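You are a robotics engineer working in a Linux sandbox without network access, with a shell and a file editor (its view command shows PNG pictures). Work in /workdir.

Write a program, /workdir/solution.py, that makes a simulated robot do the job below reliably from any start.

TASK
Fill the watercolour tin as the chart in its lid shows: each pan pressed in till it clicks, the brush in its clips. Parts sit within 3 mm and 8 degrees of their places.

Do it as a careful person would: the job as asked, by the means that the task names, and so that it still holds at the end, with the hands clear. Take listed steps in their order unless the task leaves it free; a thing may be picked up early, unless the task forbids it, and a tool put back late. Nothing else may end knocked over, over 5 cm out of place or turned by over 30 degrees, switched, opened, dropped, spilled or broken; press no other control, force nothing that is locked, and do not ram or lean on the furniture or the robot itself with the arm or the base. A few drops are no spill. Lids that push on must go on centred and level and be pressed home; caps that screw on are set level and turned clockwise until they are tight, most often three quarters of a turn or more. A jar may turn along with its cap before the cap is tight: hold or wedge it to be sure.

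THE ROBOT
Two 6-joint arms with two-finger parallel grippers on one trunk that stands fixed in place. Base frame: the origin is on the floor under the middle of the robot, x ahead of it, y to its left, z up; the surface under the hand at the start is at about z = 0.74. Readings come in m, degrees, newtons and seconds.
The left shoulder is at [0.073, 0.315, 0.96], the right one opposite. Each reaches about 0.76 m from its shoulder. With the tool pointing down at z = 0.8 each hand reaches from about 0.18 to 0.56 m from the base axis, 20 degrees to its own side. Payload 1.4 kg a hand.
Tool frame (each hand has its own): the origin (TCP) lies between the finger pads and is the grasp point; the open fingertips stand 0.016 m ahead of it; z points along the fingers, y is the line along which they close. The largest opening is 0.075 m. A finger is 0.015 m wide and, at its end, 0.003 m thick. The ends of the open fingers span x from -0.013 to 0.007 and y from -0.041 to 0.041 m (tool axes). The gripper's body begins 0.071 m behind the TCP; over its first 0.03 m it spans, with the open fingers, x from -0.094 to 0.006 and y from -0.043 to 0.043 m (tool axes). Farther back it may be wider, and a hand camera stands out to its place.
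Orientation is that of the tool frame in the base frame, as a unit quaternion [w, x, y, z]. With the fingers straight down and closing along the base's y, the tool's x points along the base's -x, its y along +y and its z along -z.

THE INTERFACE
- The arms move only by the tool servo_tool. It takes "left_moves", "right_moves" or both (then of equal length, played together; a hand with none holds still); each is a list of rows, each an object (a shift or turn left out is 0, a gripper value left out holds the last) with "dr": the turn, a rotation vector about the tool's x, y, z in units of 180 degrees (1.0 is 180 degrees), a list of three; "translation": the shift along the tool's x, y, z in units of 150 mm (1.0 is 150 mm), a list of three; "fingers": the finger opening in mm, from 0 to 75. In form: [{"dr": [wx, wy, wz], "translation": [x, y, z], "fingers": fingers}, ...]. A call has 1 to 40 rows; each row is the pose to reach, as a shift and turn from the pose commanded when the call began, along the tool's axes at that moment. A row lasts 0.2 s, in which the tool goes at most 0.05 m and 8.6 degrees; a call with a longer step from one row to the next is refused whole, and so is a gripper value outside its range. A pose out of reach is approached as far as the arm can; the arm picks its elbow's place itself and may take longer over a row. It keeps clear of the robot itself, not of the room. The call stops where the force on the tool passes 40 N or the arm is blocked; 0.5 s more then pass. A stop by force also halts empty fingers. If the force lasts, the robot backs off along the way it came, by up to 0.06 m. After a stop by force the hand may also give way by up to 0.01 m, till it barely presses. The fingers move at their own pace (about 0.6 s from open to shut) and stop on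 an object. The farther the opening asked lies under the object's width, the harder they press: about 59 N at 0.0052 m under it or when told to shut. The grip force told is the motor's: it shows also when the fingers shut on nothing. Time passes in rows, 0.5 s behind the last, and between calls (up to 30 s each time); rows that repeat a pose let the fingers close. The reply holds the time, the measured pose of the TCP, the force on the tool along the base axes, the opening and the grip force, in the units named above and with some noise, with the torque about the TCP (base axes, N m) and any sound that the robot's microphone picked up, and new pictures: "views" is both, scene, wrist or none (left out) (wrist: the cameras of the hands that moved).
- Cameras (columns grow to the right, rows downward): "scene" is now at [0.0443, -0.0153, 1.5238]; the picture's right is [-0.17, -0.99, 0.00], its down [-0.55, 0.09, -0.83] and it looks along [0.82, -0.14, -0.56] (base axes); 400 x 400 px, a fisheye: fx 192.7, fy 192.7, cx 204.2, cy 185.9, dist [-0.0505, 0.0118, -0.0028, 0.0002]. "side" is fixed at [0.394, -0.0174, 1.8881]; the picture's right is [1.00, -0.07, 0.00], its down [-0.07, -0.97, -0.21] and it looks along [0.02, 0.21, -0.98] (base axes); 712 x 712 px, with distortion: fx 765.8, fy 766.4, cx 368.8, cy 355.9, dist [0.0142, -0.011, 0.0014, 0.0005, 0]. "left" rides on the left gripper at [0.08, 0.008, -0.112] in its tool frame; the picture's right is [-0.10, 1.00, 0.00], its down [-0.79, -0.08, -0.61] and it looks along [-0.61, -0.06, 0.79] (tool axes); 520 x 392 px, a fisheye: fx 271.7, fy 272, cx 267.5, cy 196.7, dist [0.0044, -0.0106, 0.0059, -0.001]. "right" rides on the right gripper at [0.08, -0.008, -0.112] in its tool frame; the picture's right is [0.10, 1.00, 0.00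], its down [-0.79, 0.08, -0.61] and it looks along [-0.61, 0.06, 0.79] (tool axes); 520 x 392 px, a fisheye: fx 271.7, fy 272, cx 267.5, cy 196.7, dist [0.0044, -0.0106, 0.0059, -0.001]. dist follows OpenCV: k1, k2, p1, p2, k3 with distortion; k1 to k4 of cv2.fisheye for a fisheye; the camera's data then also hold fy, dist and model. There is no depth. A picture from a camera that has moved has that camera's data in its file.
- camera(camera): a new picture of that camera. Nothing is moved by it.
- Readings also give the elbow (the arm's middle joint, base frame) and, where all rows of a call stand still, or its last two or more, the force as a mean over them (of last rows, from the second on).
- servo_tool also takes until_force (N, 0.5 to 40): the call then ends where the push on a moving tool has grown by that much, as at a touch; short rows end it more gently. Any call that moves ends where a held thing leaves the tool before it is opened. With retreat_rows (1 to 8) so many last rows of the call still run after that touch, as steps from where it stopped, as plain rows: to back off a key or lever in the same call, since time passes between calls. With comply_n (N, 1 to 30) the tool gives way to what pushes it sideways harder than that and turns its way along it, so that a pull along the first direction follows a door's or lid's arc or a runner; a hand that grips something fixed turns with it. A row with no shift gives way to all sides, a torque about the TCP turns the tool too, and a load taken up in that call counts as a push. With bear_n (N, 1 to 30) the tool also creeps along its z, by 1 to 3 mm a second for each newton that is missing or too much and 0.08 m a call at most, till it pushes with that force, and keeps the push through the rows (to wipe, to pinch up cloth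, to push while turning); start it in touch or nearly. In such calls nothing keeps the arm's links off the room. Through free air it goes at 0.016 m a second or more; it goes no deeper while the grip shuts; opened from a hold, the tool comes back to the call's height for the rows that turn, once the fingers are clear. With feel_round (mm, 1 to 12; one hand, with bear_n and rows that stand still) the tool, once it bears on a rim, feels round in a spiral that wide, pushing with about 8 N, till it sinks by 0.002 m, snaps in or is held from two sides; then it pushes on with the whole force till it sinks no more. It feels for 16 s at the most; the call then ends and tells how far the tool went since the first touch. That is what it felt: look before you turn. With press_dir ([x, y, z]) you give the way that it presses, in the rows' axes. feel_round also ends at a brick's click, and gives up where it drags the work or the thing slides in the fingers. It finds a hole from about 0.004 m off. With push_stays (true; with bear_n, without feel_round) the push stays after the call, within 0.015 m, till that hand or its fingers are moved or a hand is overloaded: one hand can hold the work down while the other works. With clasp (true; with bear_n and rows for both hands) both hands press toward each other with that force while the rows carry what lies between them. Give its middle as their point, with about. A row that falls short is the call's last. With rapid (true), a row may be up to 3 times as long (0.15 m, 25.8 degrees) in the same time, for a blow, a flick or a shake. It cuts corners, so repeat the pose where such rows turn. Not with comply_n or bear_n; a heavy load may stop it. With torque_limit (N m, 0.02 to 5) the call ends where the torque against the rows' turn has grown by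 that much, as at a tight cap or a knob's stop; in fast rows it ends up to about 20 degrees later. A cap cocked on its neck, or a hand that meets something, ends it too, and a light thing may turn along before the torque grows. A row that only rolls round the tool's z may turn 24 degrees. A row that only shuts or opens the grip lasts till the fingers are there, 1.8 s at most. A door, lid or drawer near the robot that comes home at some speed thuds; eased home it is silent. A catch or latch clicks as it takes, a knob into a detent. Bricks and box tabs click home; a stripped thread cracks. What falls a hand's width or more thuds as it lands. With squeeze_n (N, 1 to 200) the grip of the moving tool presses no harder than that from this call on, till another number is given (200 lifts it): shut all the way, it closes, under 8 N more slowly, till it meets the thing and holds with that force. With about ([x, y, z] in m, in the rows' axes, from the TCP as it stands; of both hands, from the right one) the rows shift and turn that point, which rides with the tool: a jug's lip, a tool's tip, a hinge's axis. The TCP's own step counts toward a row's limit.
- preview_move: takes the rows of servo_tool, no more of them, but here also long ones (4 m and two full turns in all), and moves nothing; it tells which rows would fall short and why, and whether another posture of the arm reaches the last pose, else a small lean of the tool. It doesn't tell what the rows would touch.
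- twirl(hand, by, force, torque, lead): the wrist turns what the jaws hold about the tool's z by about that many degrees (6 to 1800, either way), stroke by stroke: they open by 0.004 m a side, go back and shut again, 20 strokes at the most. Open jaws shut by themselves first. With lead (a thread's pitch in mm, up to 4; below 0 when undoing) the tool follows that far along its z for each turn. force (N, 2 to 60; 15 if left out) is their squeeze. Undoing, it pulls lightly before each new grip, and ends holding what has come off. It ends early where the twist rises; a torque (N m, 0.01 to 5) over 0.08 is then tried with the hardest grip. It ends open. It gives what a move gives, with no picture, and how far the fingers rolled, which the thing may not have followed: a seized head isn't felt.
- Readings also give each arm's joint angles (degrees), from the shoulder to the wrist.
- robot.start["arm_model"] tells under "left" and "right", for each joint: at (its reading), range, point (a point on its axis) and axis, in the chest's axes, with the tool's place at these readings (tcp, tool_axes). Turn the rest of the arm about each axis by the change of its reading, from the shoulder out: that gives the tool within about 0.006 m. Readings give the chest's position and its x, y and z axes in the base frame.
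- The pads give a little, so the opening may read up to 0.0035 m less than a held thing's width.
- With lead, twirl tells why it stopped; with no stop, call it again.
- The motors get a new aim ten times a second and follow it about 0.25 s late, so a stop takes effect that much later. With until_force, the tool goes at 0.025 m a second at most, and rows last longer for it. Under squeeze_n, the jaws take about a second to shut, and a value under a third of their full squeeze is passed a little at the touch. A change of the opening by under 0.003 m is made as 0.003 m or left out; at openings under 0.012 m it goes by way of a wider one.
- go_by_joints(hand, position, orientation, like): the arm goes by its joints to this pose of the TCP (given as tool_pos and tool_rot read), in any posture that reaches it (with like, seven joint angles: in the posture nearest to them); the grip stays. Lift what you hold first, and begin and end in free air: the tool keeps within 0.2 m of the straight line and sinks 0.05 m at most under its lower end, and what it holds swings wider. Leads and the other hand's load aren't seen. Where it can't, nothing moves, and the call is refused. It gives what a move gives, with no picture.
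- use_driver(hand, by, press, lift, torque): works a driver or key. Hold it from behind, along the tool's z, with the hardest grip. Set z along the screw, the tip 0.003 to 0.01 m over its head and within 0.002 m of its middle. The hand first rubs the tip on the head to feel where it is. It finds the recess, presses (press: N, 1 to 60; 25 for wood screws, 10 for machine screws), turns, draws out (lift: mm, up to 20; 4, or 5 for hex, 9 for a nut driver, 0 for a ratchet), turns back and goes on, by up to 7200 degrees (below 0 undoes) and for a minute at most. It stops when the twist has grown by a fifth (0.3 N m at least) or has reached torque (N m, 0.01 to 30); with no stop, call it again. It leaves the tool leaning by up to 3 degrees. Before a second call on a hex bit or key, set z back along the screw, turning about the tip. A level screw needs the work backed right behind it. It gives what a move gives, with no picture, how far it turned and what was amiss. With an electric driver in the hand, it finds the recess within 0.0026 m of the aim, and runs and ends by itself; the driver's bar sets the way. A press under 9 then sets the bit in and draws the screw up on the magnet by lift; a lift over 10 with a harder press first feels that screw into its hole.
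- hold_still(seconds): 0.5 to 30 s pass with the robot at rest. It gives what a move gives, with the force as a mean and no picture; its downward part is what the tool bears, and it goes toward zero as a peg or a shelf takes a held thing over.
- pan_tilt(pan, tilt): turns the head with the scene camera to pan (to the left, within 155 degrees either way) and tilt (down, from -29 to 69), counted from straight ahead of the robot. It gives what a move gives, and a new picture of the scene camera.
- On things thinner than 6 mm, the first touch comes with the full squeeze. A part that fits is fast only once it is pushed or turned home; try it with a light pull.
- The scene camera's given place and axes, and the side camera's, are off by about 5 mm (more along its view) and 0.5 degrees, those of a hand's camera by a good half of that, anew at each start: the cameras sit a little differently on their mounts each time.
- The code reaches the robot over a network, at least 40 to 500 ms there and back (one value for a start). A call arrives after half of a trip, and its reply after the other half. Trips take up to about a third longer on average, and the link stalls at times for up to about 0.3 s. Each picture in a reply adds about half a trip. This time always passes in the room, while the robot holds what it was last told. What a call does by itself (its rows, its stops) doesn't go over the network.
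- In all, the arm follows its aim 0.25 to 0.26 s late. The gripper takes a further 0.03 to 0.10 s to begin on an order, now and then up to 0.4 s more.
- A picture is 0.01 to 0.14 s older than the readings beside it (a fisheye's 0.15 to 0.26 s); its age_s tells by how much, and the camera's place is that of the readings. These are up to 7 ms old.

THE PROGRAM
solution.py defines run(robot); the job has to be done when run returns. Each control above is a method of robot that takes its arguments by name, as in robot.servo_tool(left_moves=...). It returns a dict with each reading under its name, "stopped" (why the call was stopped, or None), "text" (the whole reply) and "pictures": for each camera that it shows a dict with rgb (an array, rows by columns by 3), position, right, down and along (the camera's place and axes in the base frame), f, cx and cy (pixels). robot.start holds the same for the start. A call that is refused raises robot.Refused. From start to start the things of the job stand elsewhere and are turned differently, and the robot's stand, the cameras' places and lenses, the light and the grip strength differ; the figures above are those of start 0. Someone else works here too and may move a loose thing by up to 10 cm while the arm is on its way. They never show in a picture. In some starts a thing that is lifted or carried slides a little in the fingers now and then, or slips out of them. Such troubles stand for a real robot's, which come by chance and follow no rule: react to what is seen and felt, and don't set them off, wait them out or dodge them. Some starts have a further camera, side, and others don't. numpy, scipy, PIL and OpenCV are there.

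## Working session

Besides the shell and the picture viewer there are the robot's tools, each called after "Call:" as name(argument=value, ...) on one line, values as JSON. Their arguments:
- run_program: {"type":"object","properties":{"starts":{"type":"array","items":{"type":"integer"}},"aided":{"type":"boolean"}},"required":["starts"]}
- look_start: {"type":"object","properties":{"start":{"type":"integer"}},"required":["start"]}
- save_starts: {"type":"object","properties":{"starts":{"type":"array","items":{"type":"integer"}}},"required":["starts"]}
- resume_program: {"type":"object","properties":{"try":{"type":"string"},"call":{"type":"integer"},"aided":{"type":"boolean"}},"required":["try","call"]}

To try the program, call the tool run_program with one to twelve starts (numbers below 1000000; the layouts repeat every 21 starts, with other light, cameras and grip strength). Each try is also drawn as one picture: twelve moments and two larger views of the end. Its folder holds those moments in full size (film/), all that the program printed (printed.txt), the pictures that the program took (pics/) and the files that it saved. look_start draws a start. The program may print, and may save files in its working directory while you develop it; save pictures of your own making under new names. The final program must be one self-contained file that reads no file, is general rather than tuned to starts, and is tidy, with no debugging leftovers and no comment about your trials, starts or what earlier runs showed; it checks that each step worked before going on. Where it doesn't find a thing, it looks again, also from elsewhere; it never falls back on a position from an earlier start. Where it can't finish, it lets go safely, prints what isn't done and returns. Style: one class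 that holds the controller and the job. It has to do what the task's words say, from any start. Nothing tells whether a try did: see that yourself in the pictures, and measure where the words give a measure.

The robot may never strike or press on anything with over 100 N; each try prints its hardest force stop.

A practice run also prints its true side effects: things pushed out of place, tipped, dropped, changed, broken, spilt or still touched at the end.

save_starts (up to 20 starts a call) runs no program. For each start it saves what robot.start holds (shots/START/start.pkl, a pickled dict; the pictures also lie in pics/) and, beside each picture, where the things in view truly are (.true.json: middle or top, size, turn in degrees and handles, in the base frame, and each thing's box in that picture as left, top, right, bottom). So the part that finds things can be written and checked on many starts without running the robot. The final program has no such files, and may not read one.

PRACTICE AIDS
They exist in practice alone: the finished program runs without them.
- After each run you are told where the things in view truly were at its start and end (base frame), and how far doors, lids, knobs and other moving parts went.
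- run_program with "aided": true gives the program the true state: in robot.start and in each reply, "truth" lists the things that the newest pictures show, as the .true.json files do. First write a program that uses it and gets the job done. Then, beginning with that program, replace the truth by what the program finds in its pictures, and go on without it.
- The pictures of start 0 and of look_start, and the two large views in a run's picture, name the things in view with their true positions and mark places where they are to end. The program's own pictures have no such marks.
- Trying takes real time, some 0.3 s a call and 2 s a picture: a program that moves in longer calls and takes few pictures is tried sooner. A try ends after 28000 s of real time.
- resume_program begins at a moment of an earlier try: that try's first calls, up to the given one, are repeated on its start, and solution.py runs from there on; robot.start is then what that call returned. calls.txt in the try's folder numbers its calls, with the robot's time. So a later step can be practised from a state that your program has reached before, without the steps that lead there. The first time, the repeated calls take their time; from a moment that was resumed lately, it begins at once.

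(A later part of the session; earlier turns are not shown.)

```bash
cd /workdir; ls; ls dev; wc -l dev/p?.py; sed -n 1,330p dev/p4.py
```

```text
dev
pics
runs
shots
solution.py
start0
__pycache__
a1.py
a2.py
a3.pkl
a3.py
a4.py
a5.py
a6.py
a7.py
an1.py
an2.pkl
an2.py
an3.py
an4.py
an5.py
an6.py
an7.py
an8.pkl
an8.py
ba1.py
ba2.pkl
ba2.py
ba3.pkl
ba3.py
ba4.pkl
ba4.py
c2.py
cam.py
cand_a.pkl
chk.py
cl.py
col1.pkl
col1.py
col2.py
collect.py
cols.pkl
d1.py
d2.py
d3.py
d4.py
d5.py
d6.py
d7.py
data.py
dbg.py
e1.py
e2.py
ed.py
ef.py
exp1.py
exp2.py
fake.py
fb1.py
fing.py
h.py
he1.py
he2.py
inhand.pkl
k2.py
kin.py
lag1.pkl
lag1.py
lag2.py
lag3.py
lg.sh
log009.pkl
log014.pkl
m1.png
m2.png
mont.py
mount.py
mounts.pkl
offs.pkl
ov.py
ov2.py
p1.py
p2.py
p3.py
p3_v2.py
p4.py
p4_old.py
p4_v2.py
p4_v3.py
pb2.pkl
pb2.py
pb3.py
pba.py
pf.py
reach.py
rec.py
rect.py
rl.py
s1.py
s2.py
s3.py
s4.pkl
s4.py
s5.py
show.py
snap.py
summ.py
t.png
t1.py
t10.py
t11.py
t12.py
t13.py
t14.py
t15.py
t16.py
t17.py
t18.py
t2.py
t3.py
t4.py
t4_012.pkl
t4_345.pkl
t5.py
t6.py
t7.py
t7.sh
t8.py
t9.py
tile.py
tr.py
v1.py
v2.py
v3.py
v4
wrapper.py
x1.py
x2.py
x3.py
  192 dev/p1.py
  240 dev/p2.py
  438 dev/p3.py
  967 dev/p4.py
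   34 dev/pf.py
 1871 total
from p3 import *


# ---------------------------------------------------------------- the job

BRUSH_SLOT = 8
GOALS = np.concatenate([WELLS, [CLIPS]])
PAN_TURNS, BRUSH_TURNS = spin(2, [0, np.pi]), spin(0, [0.0])
PAN_GRASPS = pinches((0, 90), np.arange(-30, 56, 5), 0.001)
DEEP_GRASPS = pinches((0, 90, 180, 270), np.arange(-70, 71, 7), -0.001)
# Grasps that are not square to the thing (turns about the tool's x and z), and what speaks against each.
SKEWS = np.array([(s * a, s * b, 3 + (a + b) / 5) for a, b in ((12, 0), (0, 12), (0, 24), (24, 0)) for s in (-1, 1)])
BRUSH_GRASPS = pinches((0, 180), np.arange(-15, 41, 5), -0.002)
PAN_POKES = pokes((0, 90), np.arange(-20, 31, 5), 0.006)
# Ways of setting a pan down (turns about its x and y), and what speaks against each.
POSTURES = np.array([(0, 0, 0), (90, 0, 14), (-90, 0, 14), (0, 90, 10), (0, -90, 10)]
                    + [(s * a * k, s * a * (1 - k), a / 15) for a in (20, 35) for s in (-1, 1) for k in (0, 1)])
TIN_PARTS = ([(shift((0, s * 0.0445, 0.0065)), np.array([0.103, 0.0015, 0.0065])) for s in (-1, 1)]
             + [(shift((s * 0.1015, 0, 0.0065)), np.array([0.0015, 0.046, 0.0065])) for s in (-1, 1)]
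             + [(shift((0, WELL_Y, 0.0045)), np.array([0.089, 0.0175, 0.0045]))])
HAND_BODY = hand_balls(0.04)[hand_balls(0.04)[:, 2] < -0.06]
SIGHT_LINE = np.linspace((0.075, 0, -0.105, 0.012), (0.012, 0, -0.003, 0.012), 8)
ROBOT_BODY = [(shift((0, 0, 0.5)), np.array([0.155, 1, 0.355])), (shift((0, 0, 1)), np.array([0.11, 1, 1]))]
# What is estimated: for each arm six joint offsets and a twist of its base, then the tin's x, y and heading.
ARM_STATE = {"left": slice(0, 12), "right": slice(12, 24)}
ARM_UNITS = np.array([DEG] * 9 + [0.001] * 3)
ARM_MEAN = ARM_UNITS * (0, 0.3, 0.3, 0, 0, 0, 0, -0.45, 0, 0, 0, 1.5)
ARM_SPREAD = ARM_UNITS * (0.55, 0.4, 0.5, 1.8, 1.6, 1.8, 0.3, 0.3, 0.05, 12, 8, 1.5)
ARM_NOISE = np.diag([0.2 * DEG] * 3 + [0.0006] * 3) ** 2


def tin_pose(state):
    return shift(state[..., -3:] * (1, 1, 0) + TABLE * UP) @ spin(2, state[..., -1])


def nearest_turn(pose, turns, other):
    """Of the poses in which a thing looks the same, the one turned most like the other."""
    options = pose @ turns
    return options[(options[:, :3, :3] * other[:3, :3]).sum((1, 2)).argmax()]


def certainty(costs):
    """By how much the best paint explains a colour better than the next one."""
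    return np.diff(np.sort(costs), axis=-1)[..., 0]


def new_pan(pose):
    return SimpleNamespace(half=PAN, turns=PAN_TURNS, pose=pose, sightings=[], past=np.zeros(WHITE), tries=0, flat=False)


def beside(sighting, point):
    """How far the line of sight to a sighting passes by a point."""
    return norm(np.cross(point - place(sighting.pose), unit(place(sighting.pose) - place(sighting.view.pose))))


def squared(grasps):
    """Grasps as they are once the shut fingers have turned the thing square to them and centred it."""
    closing = grasps[:, :3, 1]
    axis = np.sign(closing) * (np.abs(closing) == np.abs(closing).max(1, keepdims=True))
    angle = np.arccos(np.minimum((closing * axis).sum(1, keepdims=True), 1))
    grasps = twist(np.hstack([angle * unit(np.cross(closing, axis)), 0 * axis])) @ grasps
    return frame(grasps[:, :3, :3], place(grasps) * (axis == 0))


def width(thing, grasp):
    return round(2 * thing.half @ np.abs(grasp[:3, 1]), 3)


class Job:
    """Moves the arms, keeps track of the things on the table and fills the tin."""

    def __init__(self, robot):
        self.robot, self.reply = robot, robot.start
        self.base = {hand: shift(np.add(robot.start["chest position"], at)) for hand, at in SHOULDER.items()}
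        self.mount, self.aim, self.drag = dict(CAMERA_MOUNT), {}, {hand: np.zeros(6) for hand in SHOULDER}
        self.state = np.r_[ARM_MEAN, ARM_MEAN, 0, 0, 0]
        self.doubt = np.diag(np.r_[ARM_SPREAD, ARM_SPREAD, 1, 1, 1]) ** 2
        self.hand, self.load, self.slot, self.pressed, self.failed = None, None, None, None, False
        self.edge, self.chart = WORK_AREA[1, 0], np.zeros((len(WELLS), WHITE))
        self.pans, self.brush, self.rests, self.lookouts, self.misses = [], None, [], [], []
        self.seated, self.clicked = set(), set()
        self.tries, self.pokes = np.zeros(len(GOALS), int), np.zeros(len(GOALS), int)

    # ------------------------------------------------------------ where the arms are

    @property
    def tin(self):
        return tin_pose(self.state)

    def joints(self, hand):
        """The joint angles, sharpened by the tool's position and corrected for the joints' play."""
        q = (np.delete(self.reply[hand + "_joint angles"], 2) - JOINT_ZERO) * JOINT_SIGN[hand] * DEG
        slopes = jacobian(self.base[hand], q)
        off = self.reply[hand + "_tool_pos"] - place(forward(self.base[hand], q))
        q += slopes.T @ np.linalg.solve(slopes @ slopes.T + np.eye(3) / 16, off)
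        return q - PLAY * np.clip((self.aim.get(hand, q) - q) / DEAD_BAND, -1, 1)

    def tool(self, hand, q=None, state=None):
        """Where the tool truly is at joint angles q."""
        x = (self.state if state is None else state)[..., ARM_STATE[hand]]
        return forward(self.base[hand] @ twist(x[..., 6:]), (self.joints(hand) if q is None else q) + x[..., :6])

    def reach(self, hand, poses):
        """The joint angles that truly bring the tool to the poses."""
        x = self.state[ARM_STATE[hand]]
        return backward(self.base[hand] @ twist(x[6:]), poses) - x[:6]

    def learn(self, residuals, noise, gate=np.inf):
        """Improve the estimate of the arms and the tin by one Kalman step, unless the residuals are implausible."""
        r = residuals(self.state + 1e-6 * np.eye(len(self.state) + 1, len(self.state), -1))
        slopes = (r[1:] - r[0]).T / 1e-6
        weight = np.linalg.inv(slopes @ self.doubt @ slopes.T + noise)
        if r[0] @ weight @ r[0] > gate:
            return False
        gain = self.doubt @ slopes.T @ weight
        self.state = self.state - gain @ r[0]
        self.doubt = self.doubt - gain @ slopes @ self.doubt
        self.doubt = (self.doubt + self.doubt.T) / 2
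        return True

    # ------------------------------------------------------------ moving

    def anchor(self, hand):
        """Command the pose that the hand has, so that its aim is known."""
        self.aim[hand] = self.joints(hand)
        pose = forward(self.base[hand], self.aim[hand])
        self.reply = self.robot.go_by_joints(
            hand=hand, position=place(pose).tolist(), like=list(self.reply[hand + "_joint angles"]),
            orientation=np.roll(Rotation.from_matrix(pose[:3, :3]).as_quat(), 1).tolist())

    def play(self, aims, fingers=None, views="none"):
        """Send the working arm through a list of aims for its joints, in rows as short as need be."""
        hand, path = self.hand, [self.aim[self.hand]]
        for aim in np.clip(aims, JOINT_LOW, JOINT_HIGH):
            poses = forward(self.base[hand], np.linspace(path[-1], aim, 9))
            steps = untwist(inverse(poses[:-1]) @ poses[1:])
            count = int(8 * max(norm(steps[:, 3:]).max() / 0.044, norm(steps[:, :3]).max() / (7.7 * DEG))) + 1
            path += list(np.linspace(path[-1], aim, count + 1)[1:])
        while len(path) > 1:
            part, path = np.array(path[:41]), path[40:]
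            poses = forward(self.base[hand], part)
            rows = [{"dr": (x[:3] / np.pi).tolist(), "translation": (x[3:] / 0.15).tolist()}
                    for x in untwist(inverse(poses[0]) @ poses[1:])]
            if fingers is not None:
                rows[0]["fingers"] = float(min(1000 * fingers, 75))
            self.reply = self.robot.servo_tool(**{hand + "_moves": rows}, views=views)
            self.aim[hand] = part[-1]
            self.listen()
            if self.reply["stopped"] or "out of reach" in self.reply["text"]:
                del self.aim[hand]
                self.aim[hand] = self.joints(hand)
                raise RuntimeError(self.reply["stopped"] or "the arm fell short of its pose")

    def listen(self):
        """A click means that the pan being pressed has gone home, a pop that one near the hand has sprung loose."""
        heard = str(self.reply.get("heard"))
        if self.pressed and ("snap" in heard or "click" in heard):
            self.seat(self.pressed)
        if "pop" in heard:
            for slot in self.seated - {BRUSH_SLOT}:
                if norm(place(self.tin @ WELLS[slot]) - place(self.tool(self.hand))) < 0.042:
                    self.unseat(slot)

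    def grip(self, opening):
        self.play([self.aim[self.hand]], opening)

    def lifted(self, q):
        """The joint angles raised till the hand and its load clear everything on and around the table."""
        balls = hand_balls(0.05)
        lowest = (apply(self.tool(self.hand, q), balls[:, :3])[:, 2] - balls[:, 3]).min()
        return rise(q, max(SAFE_HEIGHT + (0.012 if self.load else 0) - lowest, 0))

    def follow(self, path, fingers=None):
        """Move through joint angles, each joint's aim leading it by as much as it lags."""
        q = self.joints(self.hand)
        lead, aims = self.aim[self.hand] - q, []
        for before, after in zip([q] + path, path):
            lead = np.where(np.abs(after - before) > 0.2 * DEG, np.choose(after > before, usual_lag(after)), lead)
            aims.append(after + lead)
        self.play(aims + aims[-1:], fingers)

    def climb(self, q):
        """The way from joint angles straight up to a safe height."""
        return list(np.linspace(q, self.lifted(q), 5))

    def travel(self, q, fingers=None):
        """Go up, across and straight down to joint angles; the fingers move only once the hand is up."""
        up, down = self.climb(self.joints(self.hand)), self.climb(q)[::-1]
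        across = [self.lifted(between) for between in np.linspace(up[-1], down[0], 6)[1:-1]]
        if np.abs(up[-1] - up[0]).max() > DEG:
            self.follow(up[1:])
        self.follow((across if np.abs(up[-1] - down[0]).max() > 3 * DEG else []) + down, fingers)

    def use(self, hand):
        """Make this the working hand, after putting the other one out of the way."""
        if self.hand not in (hand, None):
            self.travel(np.array([42 if self.hand == "left" else -42, 5, 12, -17, 0, 0]) * DEG)
        if hand not in (self.hand, None):
            self.anchor(hand)
        self.hand = hand

    def lead(self, q, forwards, share=1.0):
        """How far the aims must lead the joints to turn them one way, or a share of that."""
        lag = usual_lag(q)
        return lag.mean(0) + share * (np.choose(forwards, lag) + self.drag[self.hand] * (forwards == (RUN_UP > 0)) - lag.mean(0))

    def holding(self):
        """The aims, eased so that no joint is about to slip."""
        q = self.joints(self.hand)
        return np.clip(self.aim[self.hand], q + self.lead(q, False, 0.55), q + self.lead(q, True, 0.55))

    def settle(self, goal):
        """Move the joints finely. Those of the wrist stick and slip, so they always end with the same short run."""
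        q = self.joints(self.hand)
        moving, start = np.abs(goal - q) > FINEST_STEP, goal - RUN_UP
        first, last = start > q, np.where(RUN_UP, RUN_UP > 0, goal > q)
        there, end = start + self.lead(q, first), goal + self.lead(q, last)
        count = min(3 + int(np.abs(start - q)[moving].max(initial=0) / (0.5 * DEG)), 12)
        aims = [*np.linspace(q + self.lead(q, first, 0.7), there, count), there,
                *np.linspace(start + self.lead(q, last), end, 5), end, end, goal + self.lead(q, last, 0.55)]
        self.play(np.where(moving, aims, self.holding()))
        missed = np.clip(goal - self.joints(self.hand), -0.4 * DEG, 0.4 * DEG)
        self.drag[self.hand] += 0.25 * moving * (RUN_UP != 0) * (missed - 0.3 * self.drag[self.hand])

    def sunk(self, q, held, level):
        """The joint angles with the shoulder alone turned till a frame that rides with the tool is at a level."""
        q = q.copy()
        for _ in range(2):
            heights = (self.tool(self.hand, q + np.outer((0, 1e-4), np.eye(6)[1])) @ held)[:, 2, 3]
            q[1] += (level - heights[0]) * 1e-4 / (heights[1] - heights[0])
        return q

    def line_up(self, target, held, hover, slack):
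        """Hover over the target so that a frame that rides with the tool is centred on it after sinking 4 mm.

        The swing and the elbow cannot be set finely, so the other joints make up for their small errors.
        """
        hand, fine = self.hand, [1, 3, 4, 5]
        gate = shift((hover - 0.004) * UP) @ target
        ideal = self.reach(hand, gate @ inverse(held))
        if leeway(ideal) < -DEG:
            raise RuntimeError("the place has gone out of reach")

        def errors(q):
            poses = self.tool(hand, q) @ held
            return np.concatenate([place(poses) - place(gate), untwist(poses @ inverse(gate))[..., 2:3]], -1)

        for attempt in range(8):
            q = self.joints(hand)
            miss = errors(self.sunk(q, held, gate[2, 3]))
            if norm(miss * (1, 1, 0, 0.03)) < slack * (1 + attempt / 8) and abs(errors(q)[2] - 0.0045) < 0.0015 + slack:
                return
            goal = np.where(np.abs(ideal - q) > 1.5 * FINEST_STEP * (1, 0, 1, 0, 0, 0), ideal, q)
            for _ in range(3):
                near = errors(goal + np.vstack([np.zeros(6), 1e-5 * np.eye(6)[fine]]))
                goal[fine] -= np.linalg.solve((near[1:] - near[0]).T / 1e-5, near[0])
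            self.settle(self.sunk(goal, held, gate[2, 3] + 0.0045))

    def sink(self, target, held):
        """Lower a frame that rides with the tool to the target's level, by the shoulder alone."""
        shoulder = np.arange(6) == 1
        for attempt in range(5):
            q, aim = self.joints(self.hand), self.aim[self.hand]
            way = self.sunk(q, held, target[2, 3] + 0.0005) - q
            if way[1] < (0.17 if attempt else 0.08) * DEG:
                return
            start, end = aim if attempt else q + self.lead(q, True, 0.7), q + way + self.lead(q, True)
            aims = np.linspace(start, np.maximum(end, start + 0.17 * DEG), 3 + min(int(way[1] / (0.1 * DEG)), 10))
            self.play(np.where(shoulder, [*aims, aims[-1]], self.holding()))

    def press(self, forces):
        """Press straight down, harder and harder till the pan clicks, and ease off."""
        rest, q = self.aim[self.hand], self.joints(self.hand)
        push = -jacobian(self.base[self.hand], q)[2] / STIFFNESS
        most = ((10.3 * DEG - (rest - q) * np.sign(push)) / (np.abs(push) + 1e-9)).min()
        for force in np.unique(np.minimum(forces, most)):
            if self.slot not in self.seated:
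                self.play(np.linspace(self.aim[self.hand], rest + force * push, 5)[[1, 2, 3, 4, 4]])
        self.play(np.linspace(self.aim[self.hand], self.joints(self.hand), 7)[1:])

    def feel(self):
        """Let the hand feel round for the well and push its load home."""
        down = -self.tool(self.hand)[2, :3]
        self.reply = self.robot.servo_tool(**{self.hand + "_moves": [{}, {}]}, bear_n=20, feel_round=3, press_dir=down.tolist())
        self.listen()
        self.anchor(self.hand)

    # ------------------------------------------------------------ looking

    def view(self):
        """A picture from the working hand, with the hand and its load masked."""
        hand = self.hand
        self.play([self.aim[hand]], views="wrist")
        view = make_view(self.reply["pictures"][hand], self.tool(hand) @ self.mount[hand])
        view.gap = self.reply[hand + "_finger_gap"]
        cover_hand(view, self.mount[hand], view.gap)
        classify(view)
        if self.load:
            self.check_load()
            self.track_load(view)
        return view

    def head_view(self):
        self.reply = self.robot.pan_tilt(pan=0, tilt=62)
        picture = self.reply["pictures"]["scene"]
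        axes = Rotation.from_matrix(np.array([picture["right"], picture["down"], picture["along"]]).T)
        view = make_view(picture, frame(axes.as_matrix(), picture["position"]))
        classify(view)
        return view

    def look_at(self, point, roll=0.0, lean=0):
        """A view of a point from a safe height, the hand leaning outwards and rolling only as far as it must."""
        point = np.array([point[0], point[1], TABLE + 0.01])
        away = point - place(self.base[self.hand])
        rolls, leans = grid([np.clip(roll / DEG, -105, 105), 0, 50, -50, 100, -100], np.arange(lean, 66, 3)).T * DEG
        poses = (shift(point) @ spin(2, np.arctan2(away[1], away[0])) @ spin(1, -leans) @ spin(2, rolls)
                 @ DOWN @ shift(np.outer(-0.14 / np.cos(leans), UP)))
        q = self.reach(self.hand, poses)
        fine = (leeway(q) > 6 * DEG) & (clearance(poses, hand_balls(0.075), ROBOT_BODY).min(1) > 0.02)
        if not fine.any():
            raise RuntimeError("there is no way to look at that place")
        lid, half = tin_boxes(self.tin)[1]
        blocked = hidden(point, place(poses @ self.mount[self.hand]), [(lid, half + 0.008)])
        best = np.where(fine, leans + 0.2 * np.abs(rolls - roll) + blocked, np.inf).argmin()
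        self.travel(self.lifted(q[best]), None if self.load else 0.075)
        return self.view()

    def find_mount(self):
        """Measure where the working hand's camera sits, from its view of the fingers against the table."""
        side, best = 1 if self.hand == "left" else -1, 0.5
```

```bash
cd /workdir; sed -n 331,640p dev/p4.py
```

```text
        for spot in ((0.36, 0.36 * side), (0.36, 0.22 * side), (0.42, 0.42 * side)):
            views = [self.look_at(spot, lean=10)]
            self.play([self.aim[self.hand]] * 4, 0.02)
            mount, share = fit_mount(views + [self.view()], CAMERA_MOUNT[self.hand])
            if share > best:
                self.mount[self.hand], best = mount, share
            if share > 0.75:
                return

    def loosen_tin(self, distance, pose=None):
        """Allow for the tin having moved about this far, or having gone to a new pose."""
        self.doubt[-3:, -3:] += np.diag([distance, distance, 10 * distance]) ** 2
        if pose is not None:
            self.state[-3:] = pose[0, 3], pose[1, 3], np.arctan2(pose[1, 0], pose[0, 0])

    def see_tin(self, view, search=False):
        """The tin's pose as the view has it, or None. What the view shows also calibrates the arm and reads the chart."""
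        fit = track_tin(view, self.tin)
        if search or (fit.shown > 110 and not fit.good):
            fits = [fit] + [track_tin(view, guess) for guess in search_tin(view)]
            fit = max(fits, key=lambda fit: fit.count * fit.sure)
        if not fit.good or (search and not fit.sure):
            return None
        hand, q, seen = self.hand, self.joints(self.hand), inverse(view.pose) @ fit.pose
        noise = np.linalg.inv(fit.stiffness) + ARM_NOISE

        def residuals(state):
            return untwist(inverse(self.tool(hand, q, state) @ self.mount[hand] @ seen) @ tin_pose(state))

        if not self.learn(residuals, noise, 25):
            if not fit.sure:
                return None
            self.loosen_tin(0.03, fit.pose)
            if not self.learn(residuals, noise, 50):
                return None
        view.pose = self.tool(hand) @ self.mount[hand]
        tin = self.tin @ twist(-ARM_NOISE @ np.linalg.solve(noise, residuals(self.state)))
        if unit(place(view.pose) - place(tin @ CARD)) @ (tin @ CARD)[:3, 2] > 0.3 and not self.tries.any():
            self.chart += paint_costs(view, tin @ SQUARES)
        return tin

    def find_tin(self):
        """Look for the tin around its last place, then where the head sees it."""
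        for attempt, roll in enumerate((0, 60, -60, 0, 90, -90)):
            if attempt % 2:
                self.use_head()
            if self.see_tin(self.look_at(place(self.tin), roll * DEG), True) is not None:
                return
        raise RuntimeError("the tin is not to be found")

    def use_head(self):
        """Get the hands out of the way and look for the tin and the table's far edge with the head."""
        hand = self.hand
        self.use(None)
        view = self.head_view()
        self.edge = far_edge(view)
        self.loosen_tin(0.03, search_tin(view)[0])
        self.use(hand)

    def on_table(self, points):
        return (points[:, 0] > self.edge - 0.42) & (points[:, 0] < self.edge) & (np.abs(points[:, 1]) < 0.6)

    def in_tin(self, points):
        return (np.abs(apply(inverse(self.tin), points)[:, :2]) < (0.104, 0.047)).all(1)

    def masked(self, view, inside):
        """A copy of the view for finding things inside the tin or beside it, with the rest of the tin masked."""
        view, (tray, lid) = copy(view), tin_boxes(self.tin)
        view.free, view.ground, view.sought, view.wells = view.free.copy(), WOOD, range(WOOD), []
        cover_boxes(view, [lid] + (self.seated_boxes() if inside else [tray]))
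        if inside:
            empty = [slot for slot in range(len(WELLS)) if slot not in self.seated]
            view.ground, view.sought = WHITE, [self.colours()[slot] for slot in empty if self.tries[slot]]
            view.wells = shift(0.001 * UP) @ self.tin @ WELLS[empty]
        return view

    def seated_boxes(self):
        return [(self.tin @ GOALS[slot], BRUSH if slot == BRUSH_SLOT else PAN) for slot in self.seated]

    def take_stock(self, view, around=None):
        """Note the pans and the brush that the view shows, or just those around a point, and forget what has gone."""
        def wanted(points):
            return self.on_table(points) & (True if around is None else norm(points - around) < 0.13)

        self.see_tin(view)
        table, tray = self.masked(view, False), self.masked(view, True)
        fit = find_brush(tray, wanted) if BRUSH_SLOT not in self.seated else None
        if fit:
            self.note_brush(fit.pose, norm(place(fit.pose) - place(view.pose)))
        brush = [(self.brush.pose, BRUSH)] if self.brush else []
        cover_boxes(table, brush)
        cover_boxes(tray, brush + [(self.tin @ pose, half) for pose, half in TIN_PARTS[:4]])
        sightings = find_pans(table, lambda points: wanted(points) & ~self.in_tin(points))
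        sightings += find_pans(tray, lambda points: wanted(points) & self.in_tin(points))
        unseen = [pan for pan in self.pans if pan is not self.load]
        for sighting in sightings:
            same = [pan for pan in unseen if beside(sighting, place(pan.pose)) < 0.011
                    and norm(place(pan.pose) - place(sighting.pose)) < 0.025]
            if not same:
                same = [new_pan(sighting.pose)]
                self.pans += same
            unseen = [pan for pan in unseen if pan is not same[0]]
            self.note(same[0], sighting)
        for pan in unseen:
            if wanted(place(pan.pose)[None])[0] and norm(place(pan.pose) - place(view.pose)) < 0.31:
                twin = any(norm(place(pan.pose) - place(other.pose)) < 0.014 for other in self.pans if other is not pan)
                if twin or not self.measure(pan, view):
                    self.forget(pan)

    def note_brush(self, pose, distance):
        """Keep the closest sighting of the brush, and where the rests are if it lies on them."""
        if not self.brush or distance < self.brush.distance or norm(place(pose) - place(self.brush.pose)) > 0.02:
            self.brush = SimpleNamespace(half=BRUSH, turns=BRUSH_TURNS, pose=pose, distance=distance, tries=0)
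            if not self.tries[BRUSH_SLOT] and pose[2, 3] > TABLE + 0.016:
                self.rests = [(pose @ shift((x, 0, -0.01)), np.array([0.004, 0.009, 0.01])) for x in (-0.033, 0.033)]

    def note(self, pan, sighting):
        """Add a sighting to what is known of a pan, which rests at one of a few levels."""
        if pan.flat and resting(sighting.pose)[2] > DEG:
            sighting = judge_pans(sighting.view, refit_pan(sighting.view, resting(sighting.pose)[0])[None])[0]
        pan.sightings = pan.sightings[-6:] + [sighting]
        pose, sightings = fuse(pan.sightings)
        pan.pose, pan.colour = nearest_turn(pose, PAN_TURNS, pan.pose), pan.past + sum(s.colour for s in sightings)
        eye = place(sighting.view.pose)
        line = unit(place(sightings[-1].pose) - eye)
        point = eye + line * (line @ (place(pose) - eye))
        bottom, tilted = underside(frame(pose[:3, :3], point)), resting(pose)[2] > DEG
        if self.in_tin(point[None])[0]:
            on_others = any(norm(place(other) - point) < 0.022 for other, _ in self.seated_boxes())
            level = np.clip(bottom, 0.005 if tilted else 0.006, 0.017 if on_others else 0.006 if tilted else 0.008)
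        else:
            level = min(0, BOARD, key=lambda level: abs(level - bottom) + pan.flat * level)
        pan.pose[:3, 3] = point + (0.7 if tilted else 0.9) * line * (level - bottom) / line[2]
        for slot in set(range(len(WELLS))) - self.seated:
            if self.in_well(pan, slot):
                well = nearest_turn(self.tin @ WELLS[slot], PAN_TURNS, pan.pose)
                limit = np.array([0, 0, 5 * DEG, 0.0015, 0.0015, 0])
                pan.pose = shift(0.002 * UP) @ well @ twist(np.clip(untwist(inverse(well) @ pan.pose), -limit, limit))

    def forget(self, thing):
        self.pans = [pan for pan in self.pans if pan is not thing]
        if thing is self.brush:
            self.brush = None

    def measure(self, thing, view):
        """Bring a thing's pose up to date from a close view, unless that is blocked. Tells whether it is still there."""
        at = place(thing.pose)
        inside = self.in_tin(at[None])[0]
        view = self.masked(view, inside)
        if in_sight(view, project(view, apply(thing.pose, CORNERS * thing.half * 0.7))).mean() < 0.5:
            return True
        if thing is self.brush:
            fit = track_brush(view, thing.pose, (1e-5, 1e-5, 0.1, 0.006, 0.006, 0.006))
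            thing.pose = fit.pose
            return fit.sides > 25
        starts = [thing.pose]
        if thing.sightings and not inside and not thing.flat:
            line = at - place(thing.sightings[-1].view.pose)
            starts = [shift(line * (level - underside(thing.pose)) / line[2]) @ thing.pose for level in (0, BOARD)]
        sightings = [judge_pans(view, refit_pan(view, start, lift=0.0003)[None])[0] for start in starts]
        if certainty(thing.colour) > 2.5:
            sightings = [s for s in sightings if s.straight > 0.35 and s.misfit < 0.45]
        else:
            sightings = [s for s in sightings if is_pan(s)]
        sightings += find_pans(view, lambda points: norm(points - at) < 0.02)
        sightings = [s for s in sightings if beside(s, at) < 0.012 and s.colour[thing.colour.argmin()] < 5]
        if not sightings:
            return False
        costs = [s.cost + 0.3 * (turn_between(s.pose, thing.pose) > 15 * DEG)
                 for s in judge_pans(view, np.array([s.pose for s in sightings]))]
        sighting = sightings[np.argmin(costs)]
        sighting.colour *= 0.4
        self.note(thing, sighting)
        return True

    def lose(self, thing, near, why):
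        """Give up what is known of a thing, so that it is looked for anew."""
        self.forget(thing)
        self.plan_search(near)
        raise RuntimeError(why)

    def check_load(self):
        """Make sure that the fingers still hold their load; if it has turned in them, it needs another grasp."""
        load, gap = self.load, self.reply[self.hand + "_finger_gap"]
        if gap < 0.004:
            self.load = None
            self.misses.append(load.tool)
            self.lose(load, place(self.tool(self.hand)), "the fingers do not hold the thing")
        load.precise &= abs(gap + 0.0015 - width(load, inverse(load.held))) < 0.0035

    def track_load(self, view):
        """See how the load sits in the fingers, and mask it."""
        load, tool = self.load, self.tool(self.hand)
        guess, across = tool @ load.grasped, np.abs(load.grasped[1, :3]) > 0.7
        spread = np.r_[np.where(across, 0.03, 0.004), np.where(across, 0.0004, 0.0012)]
        if load is self.brush:
            fit = track_brush(view, guess, spread * (0.01, 1, 1, 2, 1, 1))
            if fit.sides > 14:
                load.held = inverse(tool) @ fit.pose
        elif unit(place(view.pose) - place(guess)) @ guess[:3, 2] > 0.25:
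            fit = track_paint(view, guess, load.colour.argmin(), spread)
            if fit.count > 7:
                load.held = inverse(tool) @ fit.pose
        cover(view, apply(inverse(view.pose) @ tool @ load.held, CORNERS * (load.half + 0.002)), 1)

    # ------------------------------------------------------------ planning

    def obstacles(self, but):
        """Everything that the hand must not touch on its way to a thing, as boxes."""
        room = [(shift((0.5, 0, TABLE - 0.103)), np.array([1, 1, 0.1])),
                (shift((self.edge + 0.195, 0, 0.5)), np.array([0.2, 1, 0.352]))]
        tin = [(self.tin @ pose, half) for pose, half in TIN_PARTS] + tin_boxes(self.tin)[1:]
        loose = [(thing.pose, thing.half) for thing in self.pans + [self.brush] if thing and thing is not but]
        return ROBOT_BODY + room + tin + self.seated_boxes() + self.rests + loose

    def rate(self, hand, thing, poses, grasps, extra=0.0, pressing=False):
        """The cost of each grasp (last axis) at each pose of a thing: the lower, the more room and the better the view."""
        tools = poses[..., None, :, :] @ grasps
        q = self.reach(hand, tools)
        slant = np.arccos(np.clip(tools[..., 2, :3] @ (0.55, 0, -0.835), -1, 1)) / DEG
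        cost = extra + 3 * np.exp(-np.abs(leeway(q)) / (5 * DEG)) + 2 * np.exp((JOINT_LOW[2] - q[..., 2]) / (10 * DEG))
        lowest = tools[..., 2, 3] + (tools[..., 2, :3] @ HAND_BODY[:, :3].T - HAND_BODY[:, 3]).min(-1)
        fine = (leeway(q) > 3 * DEG) & (lowest > TABLE + 0.003) & (np.abs(tools[..., 2, 1]) < 0.45)
        cost = np.where(fine, cost + (np.maximum(slant - 35, 0) / 20) ** 2 + 8 * tools[..., 2, 1] ** 2, np.inf)
        cost[cost > np.sort(cost, None)[:300][-1]] = np.inf
        boxes, lid = self.obstacles(thing), tin_boxes(self.tin)[1:]
        widths = np.array([width(thing, grasp) for grasp in grasps])
        for size in np.unique(widths):
            these = np.isfinite(cost) & (widths == size)
            balls = hand_balls(size + 0.012)
            path = self.tool(hand, rise(q[these][:, None], np.array([0, 0.012, 0.03, 0.055, 0.085, 0.12])))
            room = clearance(path, balls, boxes).min(1)
            fingers, body = room[:, balls[:, 2] > -0.06].min(1), room[:, balls[:, 2] <= -0.06].min(1)
            body = np.minimum(body, clearance(path, balls, lid).min((1, 2)))
            cost[these] += np.where((fingers > -0.001) & (body > 0.001),
                                    3 * np.exp(-fingers / 0.002) + 8 * np.exp(-body / 0.005), np.inf)
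            if pressing:
                shut = clearance(shift(-0.003 * UP) @ path[:, 0], hand_balls(size - 0.002), self.seated_boxes())
                cost[these] += np.exp(-shut.min(1) / 0.0015)
        these = np.isfinite(cost)
        above = self.tool(hand, rise(q[these][:, None], np.array([0.008, 0.03])))
        cost[these] += 2.5 * (clearance(above, SIGHT_LINE, lid).min(2) < 0).sum(1)
        if pressing:
            lead = -18 * jacobian(self.base[hand], q[these])[:, 2] / STIFFNESS
            free = clearance(forward(self.base[hand], q[these] + lead), hand_balls(0.03), ROBOT_BODY).min(1) > 0
            cost[these] += np.where(free, norm(lead[:, 3:] / (6 * DEG)) ** 2 + (lead[:, 1] / (7 * DEG)) ** 4, np.inf)
        return cost

    def handy(self, thing):
        """Whether a thing lies so plainly that it can be gripped precisely enough to go straight to its slot."""
        return thing is self.brush or (thing.pose[2, 2] > np.cos(DEG) and not self.in_tin(place(thing.pose)[None])[0])

    def grasps(self, thing, plain, skewed=False):
        """The grasps for a thing, in its own frame, and what speaks against each."""
        if thing is self.brush:
            grasps, extra = BRUSH_GRASPS, np.zeros(len(BRUSH_GRASPS))
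        elif plain or self.in_tin(place(thing.pose)[None])[0] and thing.pose[2, 2] > 0.9:
            grasps, extra = PAN_GRASPS, 3 * np.abs(PAN_GRASPS[:, 0, 1])
        else:
            axis = np.abs(thing.pose[2, :3]).argmax()
            up, across = np.eye(3)[axis] * np.sign(thing.pose[2, axis]), np.eye(3)[axis - 1]
            grasps = frame(np.stack([across, np.cross(up, across), up], 1)) @ DEEP_GRASPS
            extra = np.zeros(len(grasps))
        if skewed:
            turns, skews = frame(grasps[:, :3, :3]), spin(0, SKEWS[:, :1] * DEG) @ spin(2, SKEWS[:, 1:2] * DEG)
            return (turns @ skews @ inverse(turns) @ grasps).reshape(-1, 4, 4), (extra + SKEWS[:, 2:]).ravel()
        return grasps, extra

    def stops(self, thing, goal):
        """Poses on the free table where a thing can be set down, and the cost of taking it from each to its goal."""
        spots = grid(self.edge - np.array([0.33, 0.295]), np.arange(-0.3, 0.31, 0.05), [TABLE + thing.half[2]])
        room = clearance(shift(spots + 0.02 * UP), np.zeros((1, 4)), self.obstacles(thing)[4:])[:, 0]
        stops = (shift(spots[room > thing.half.max() + 0.02])[:, None] @ spin(2, np.arange(0, 360, 30) * DEG)).reshape(-1, 4, 4)
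        grasps, extra = self.grasps(thing, True)
        onward = np.full(len(stops), 30.0)
        for hand in self.base:
            put = self.rate(hand, thing, goal @ thing.turns, grasps, extra, True).min(0)
            best = np.argsort(put)[:2]
            onward = np.minimum(onward, self.rate(hand, thing, stops[:, None] @ thing.turns, grasps[best], put[best]).min((1, 2)))
        return stops, onward

    def offers(self, thing):
        """For each hand the grasps of a thing where it lies, with their costs; skewed ones only if there is need."""
        offers = []
        for skewed in (False, True):
            grasps, extra = self.grasps(thing, self.handy(thing), skewed)
            poses = thing.pose @ thing.turns
            for miss in self.misses:
                off = untwist(inverse(miss) @ poses[:, None] @ grasps)
                extra = extra + 4 * np.exp(-(norm(off[..., :3]) / (20 * DEG)) ** 2 - (norm(off[..., 3:]) / 0.03) ** 2)
            for hand in self.base:
                take = self.rate(hand, thing, poses, grasps, extra + 0.3 * (hand != self.hand))
                offers.append((hand, thing.turns[take.argmin(0)] @ grasps, take.min(0), self.handy(thing) and not skewed))
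            if min(take.min() for _, _, take, _ in offers) < 8:
                break
        return offers

    def plan(self, thing):
        """The best hand, grasp and pose to set the thing at: in its slot, or on the table to be taken anew from there.

        If the thing is in the hand already, only the pose is left to choose.
        """
        goal, plans = shift(0.003 * UP) @ self.tin @ GOALS[self.slot], []
        offers = [(self.hand, inverse(thing.held)[None], np.zeros(1), thing.precise)] if self.load else self.offers(thing)

        def consider(hand, grasps, poses, cost, **details):
            *where, which = np.unravel_index(cost.argmin(), cost.shape)
            plans.append(SimpleNamespace(cost=cost.min(), hand=hand, grasp=grasps[which], pose=poses[tuple(where)], **details))

        for hand, grasps, take, precise in offers:
```

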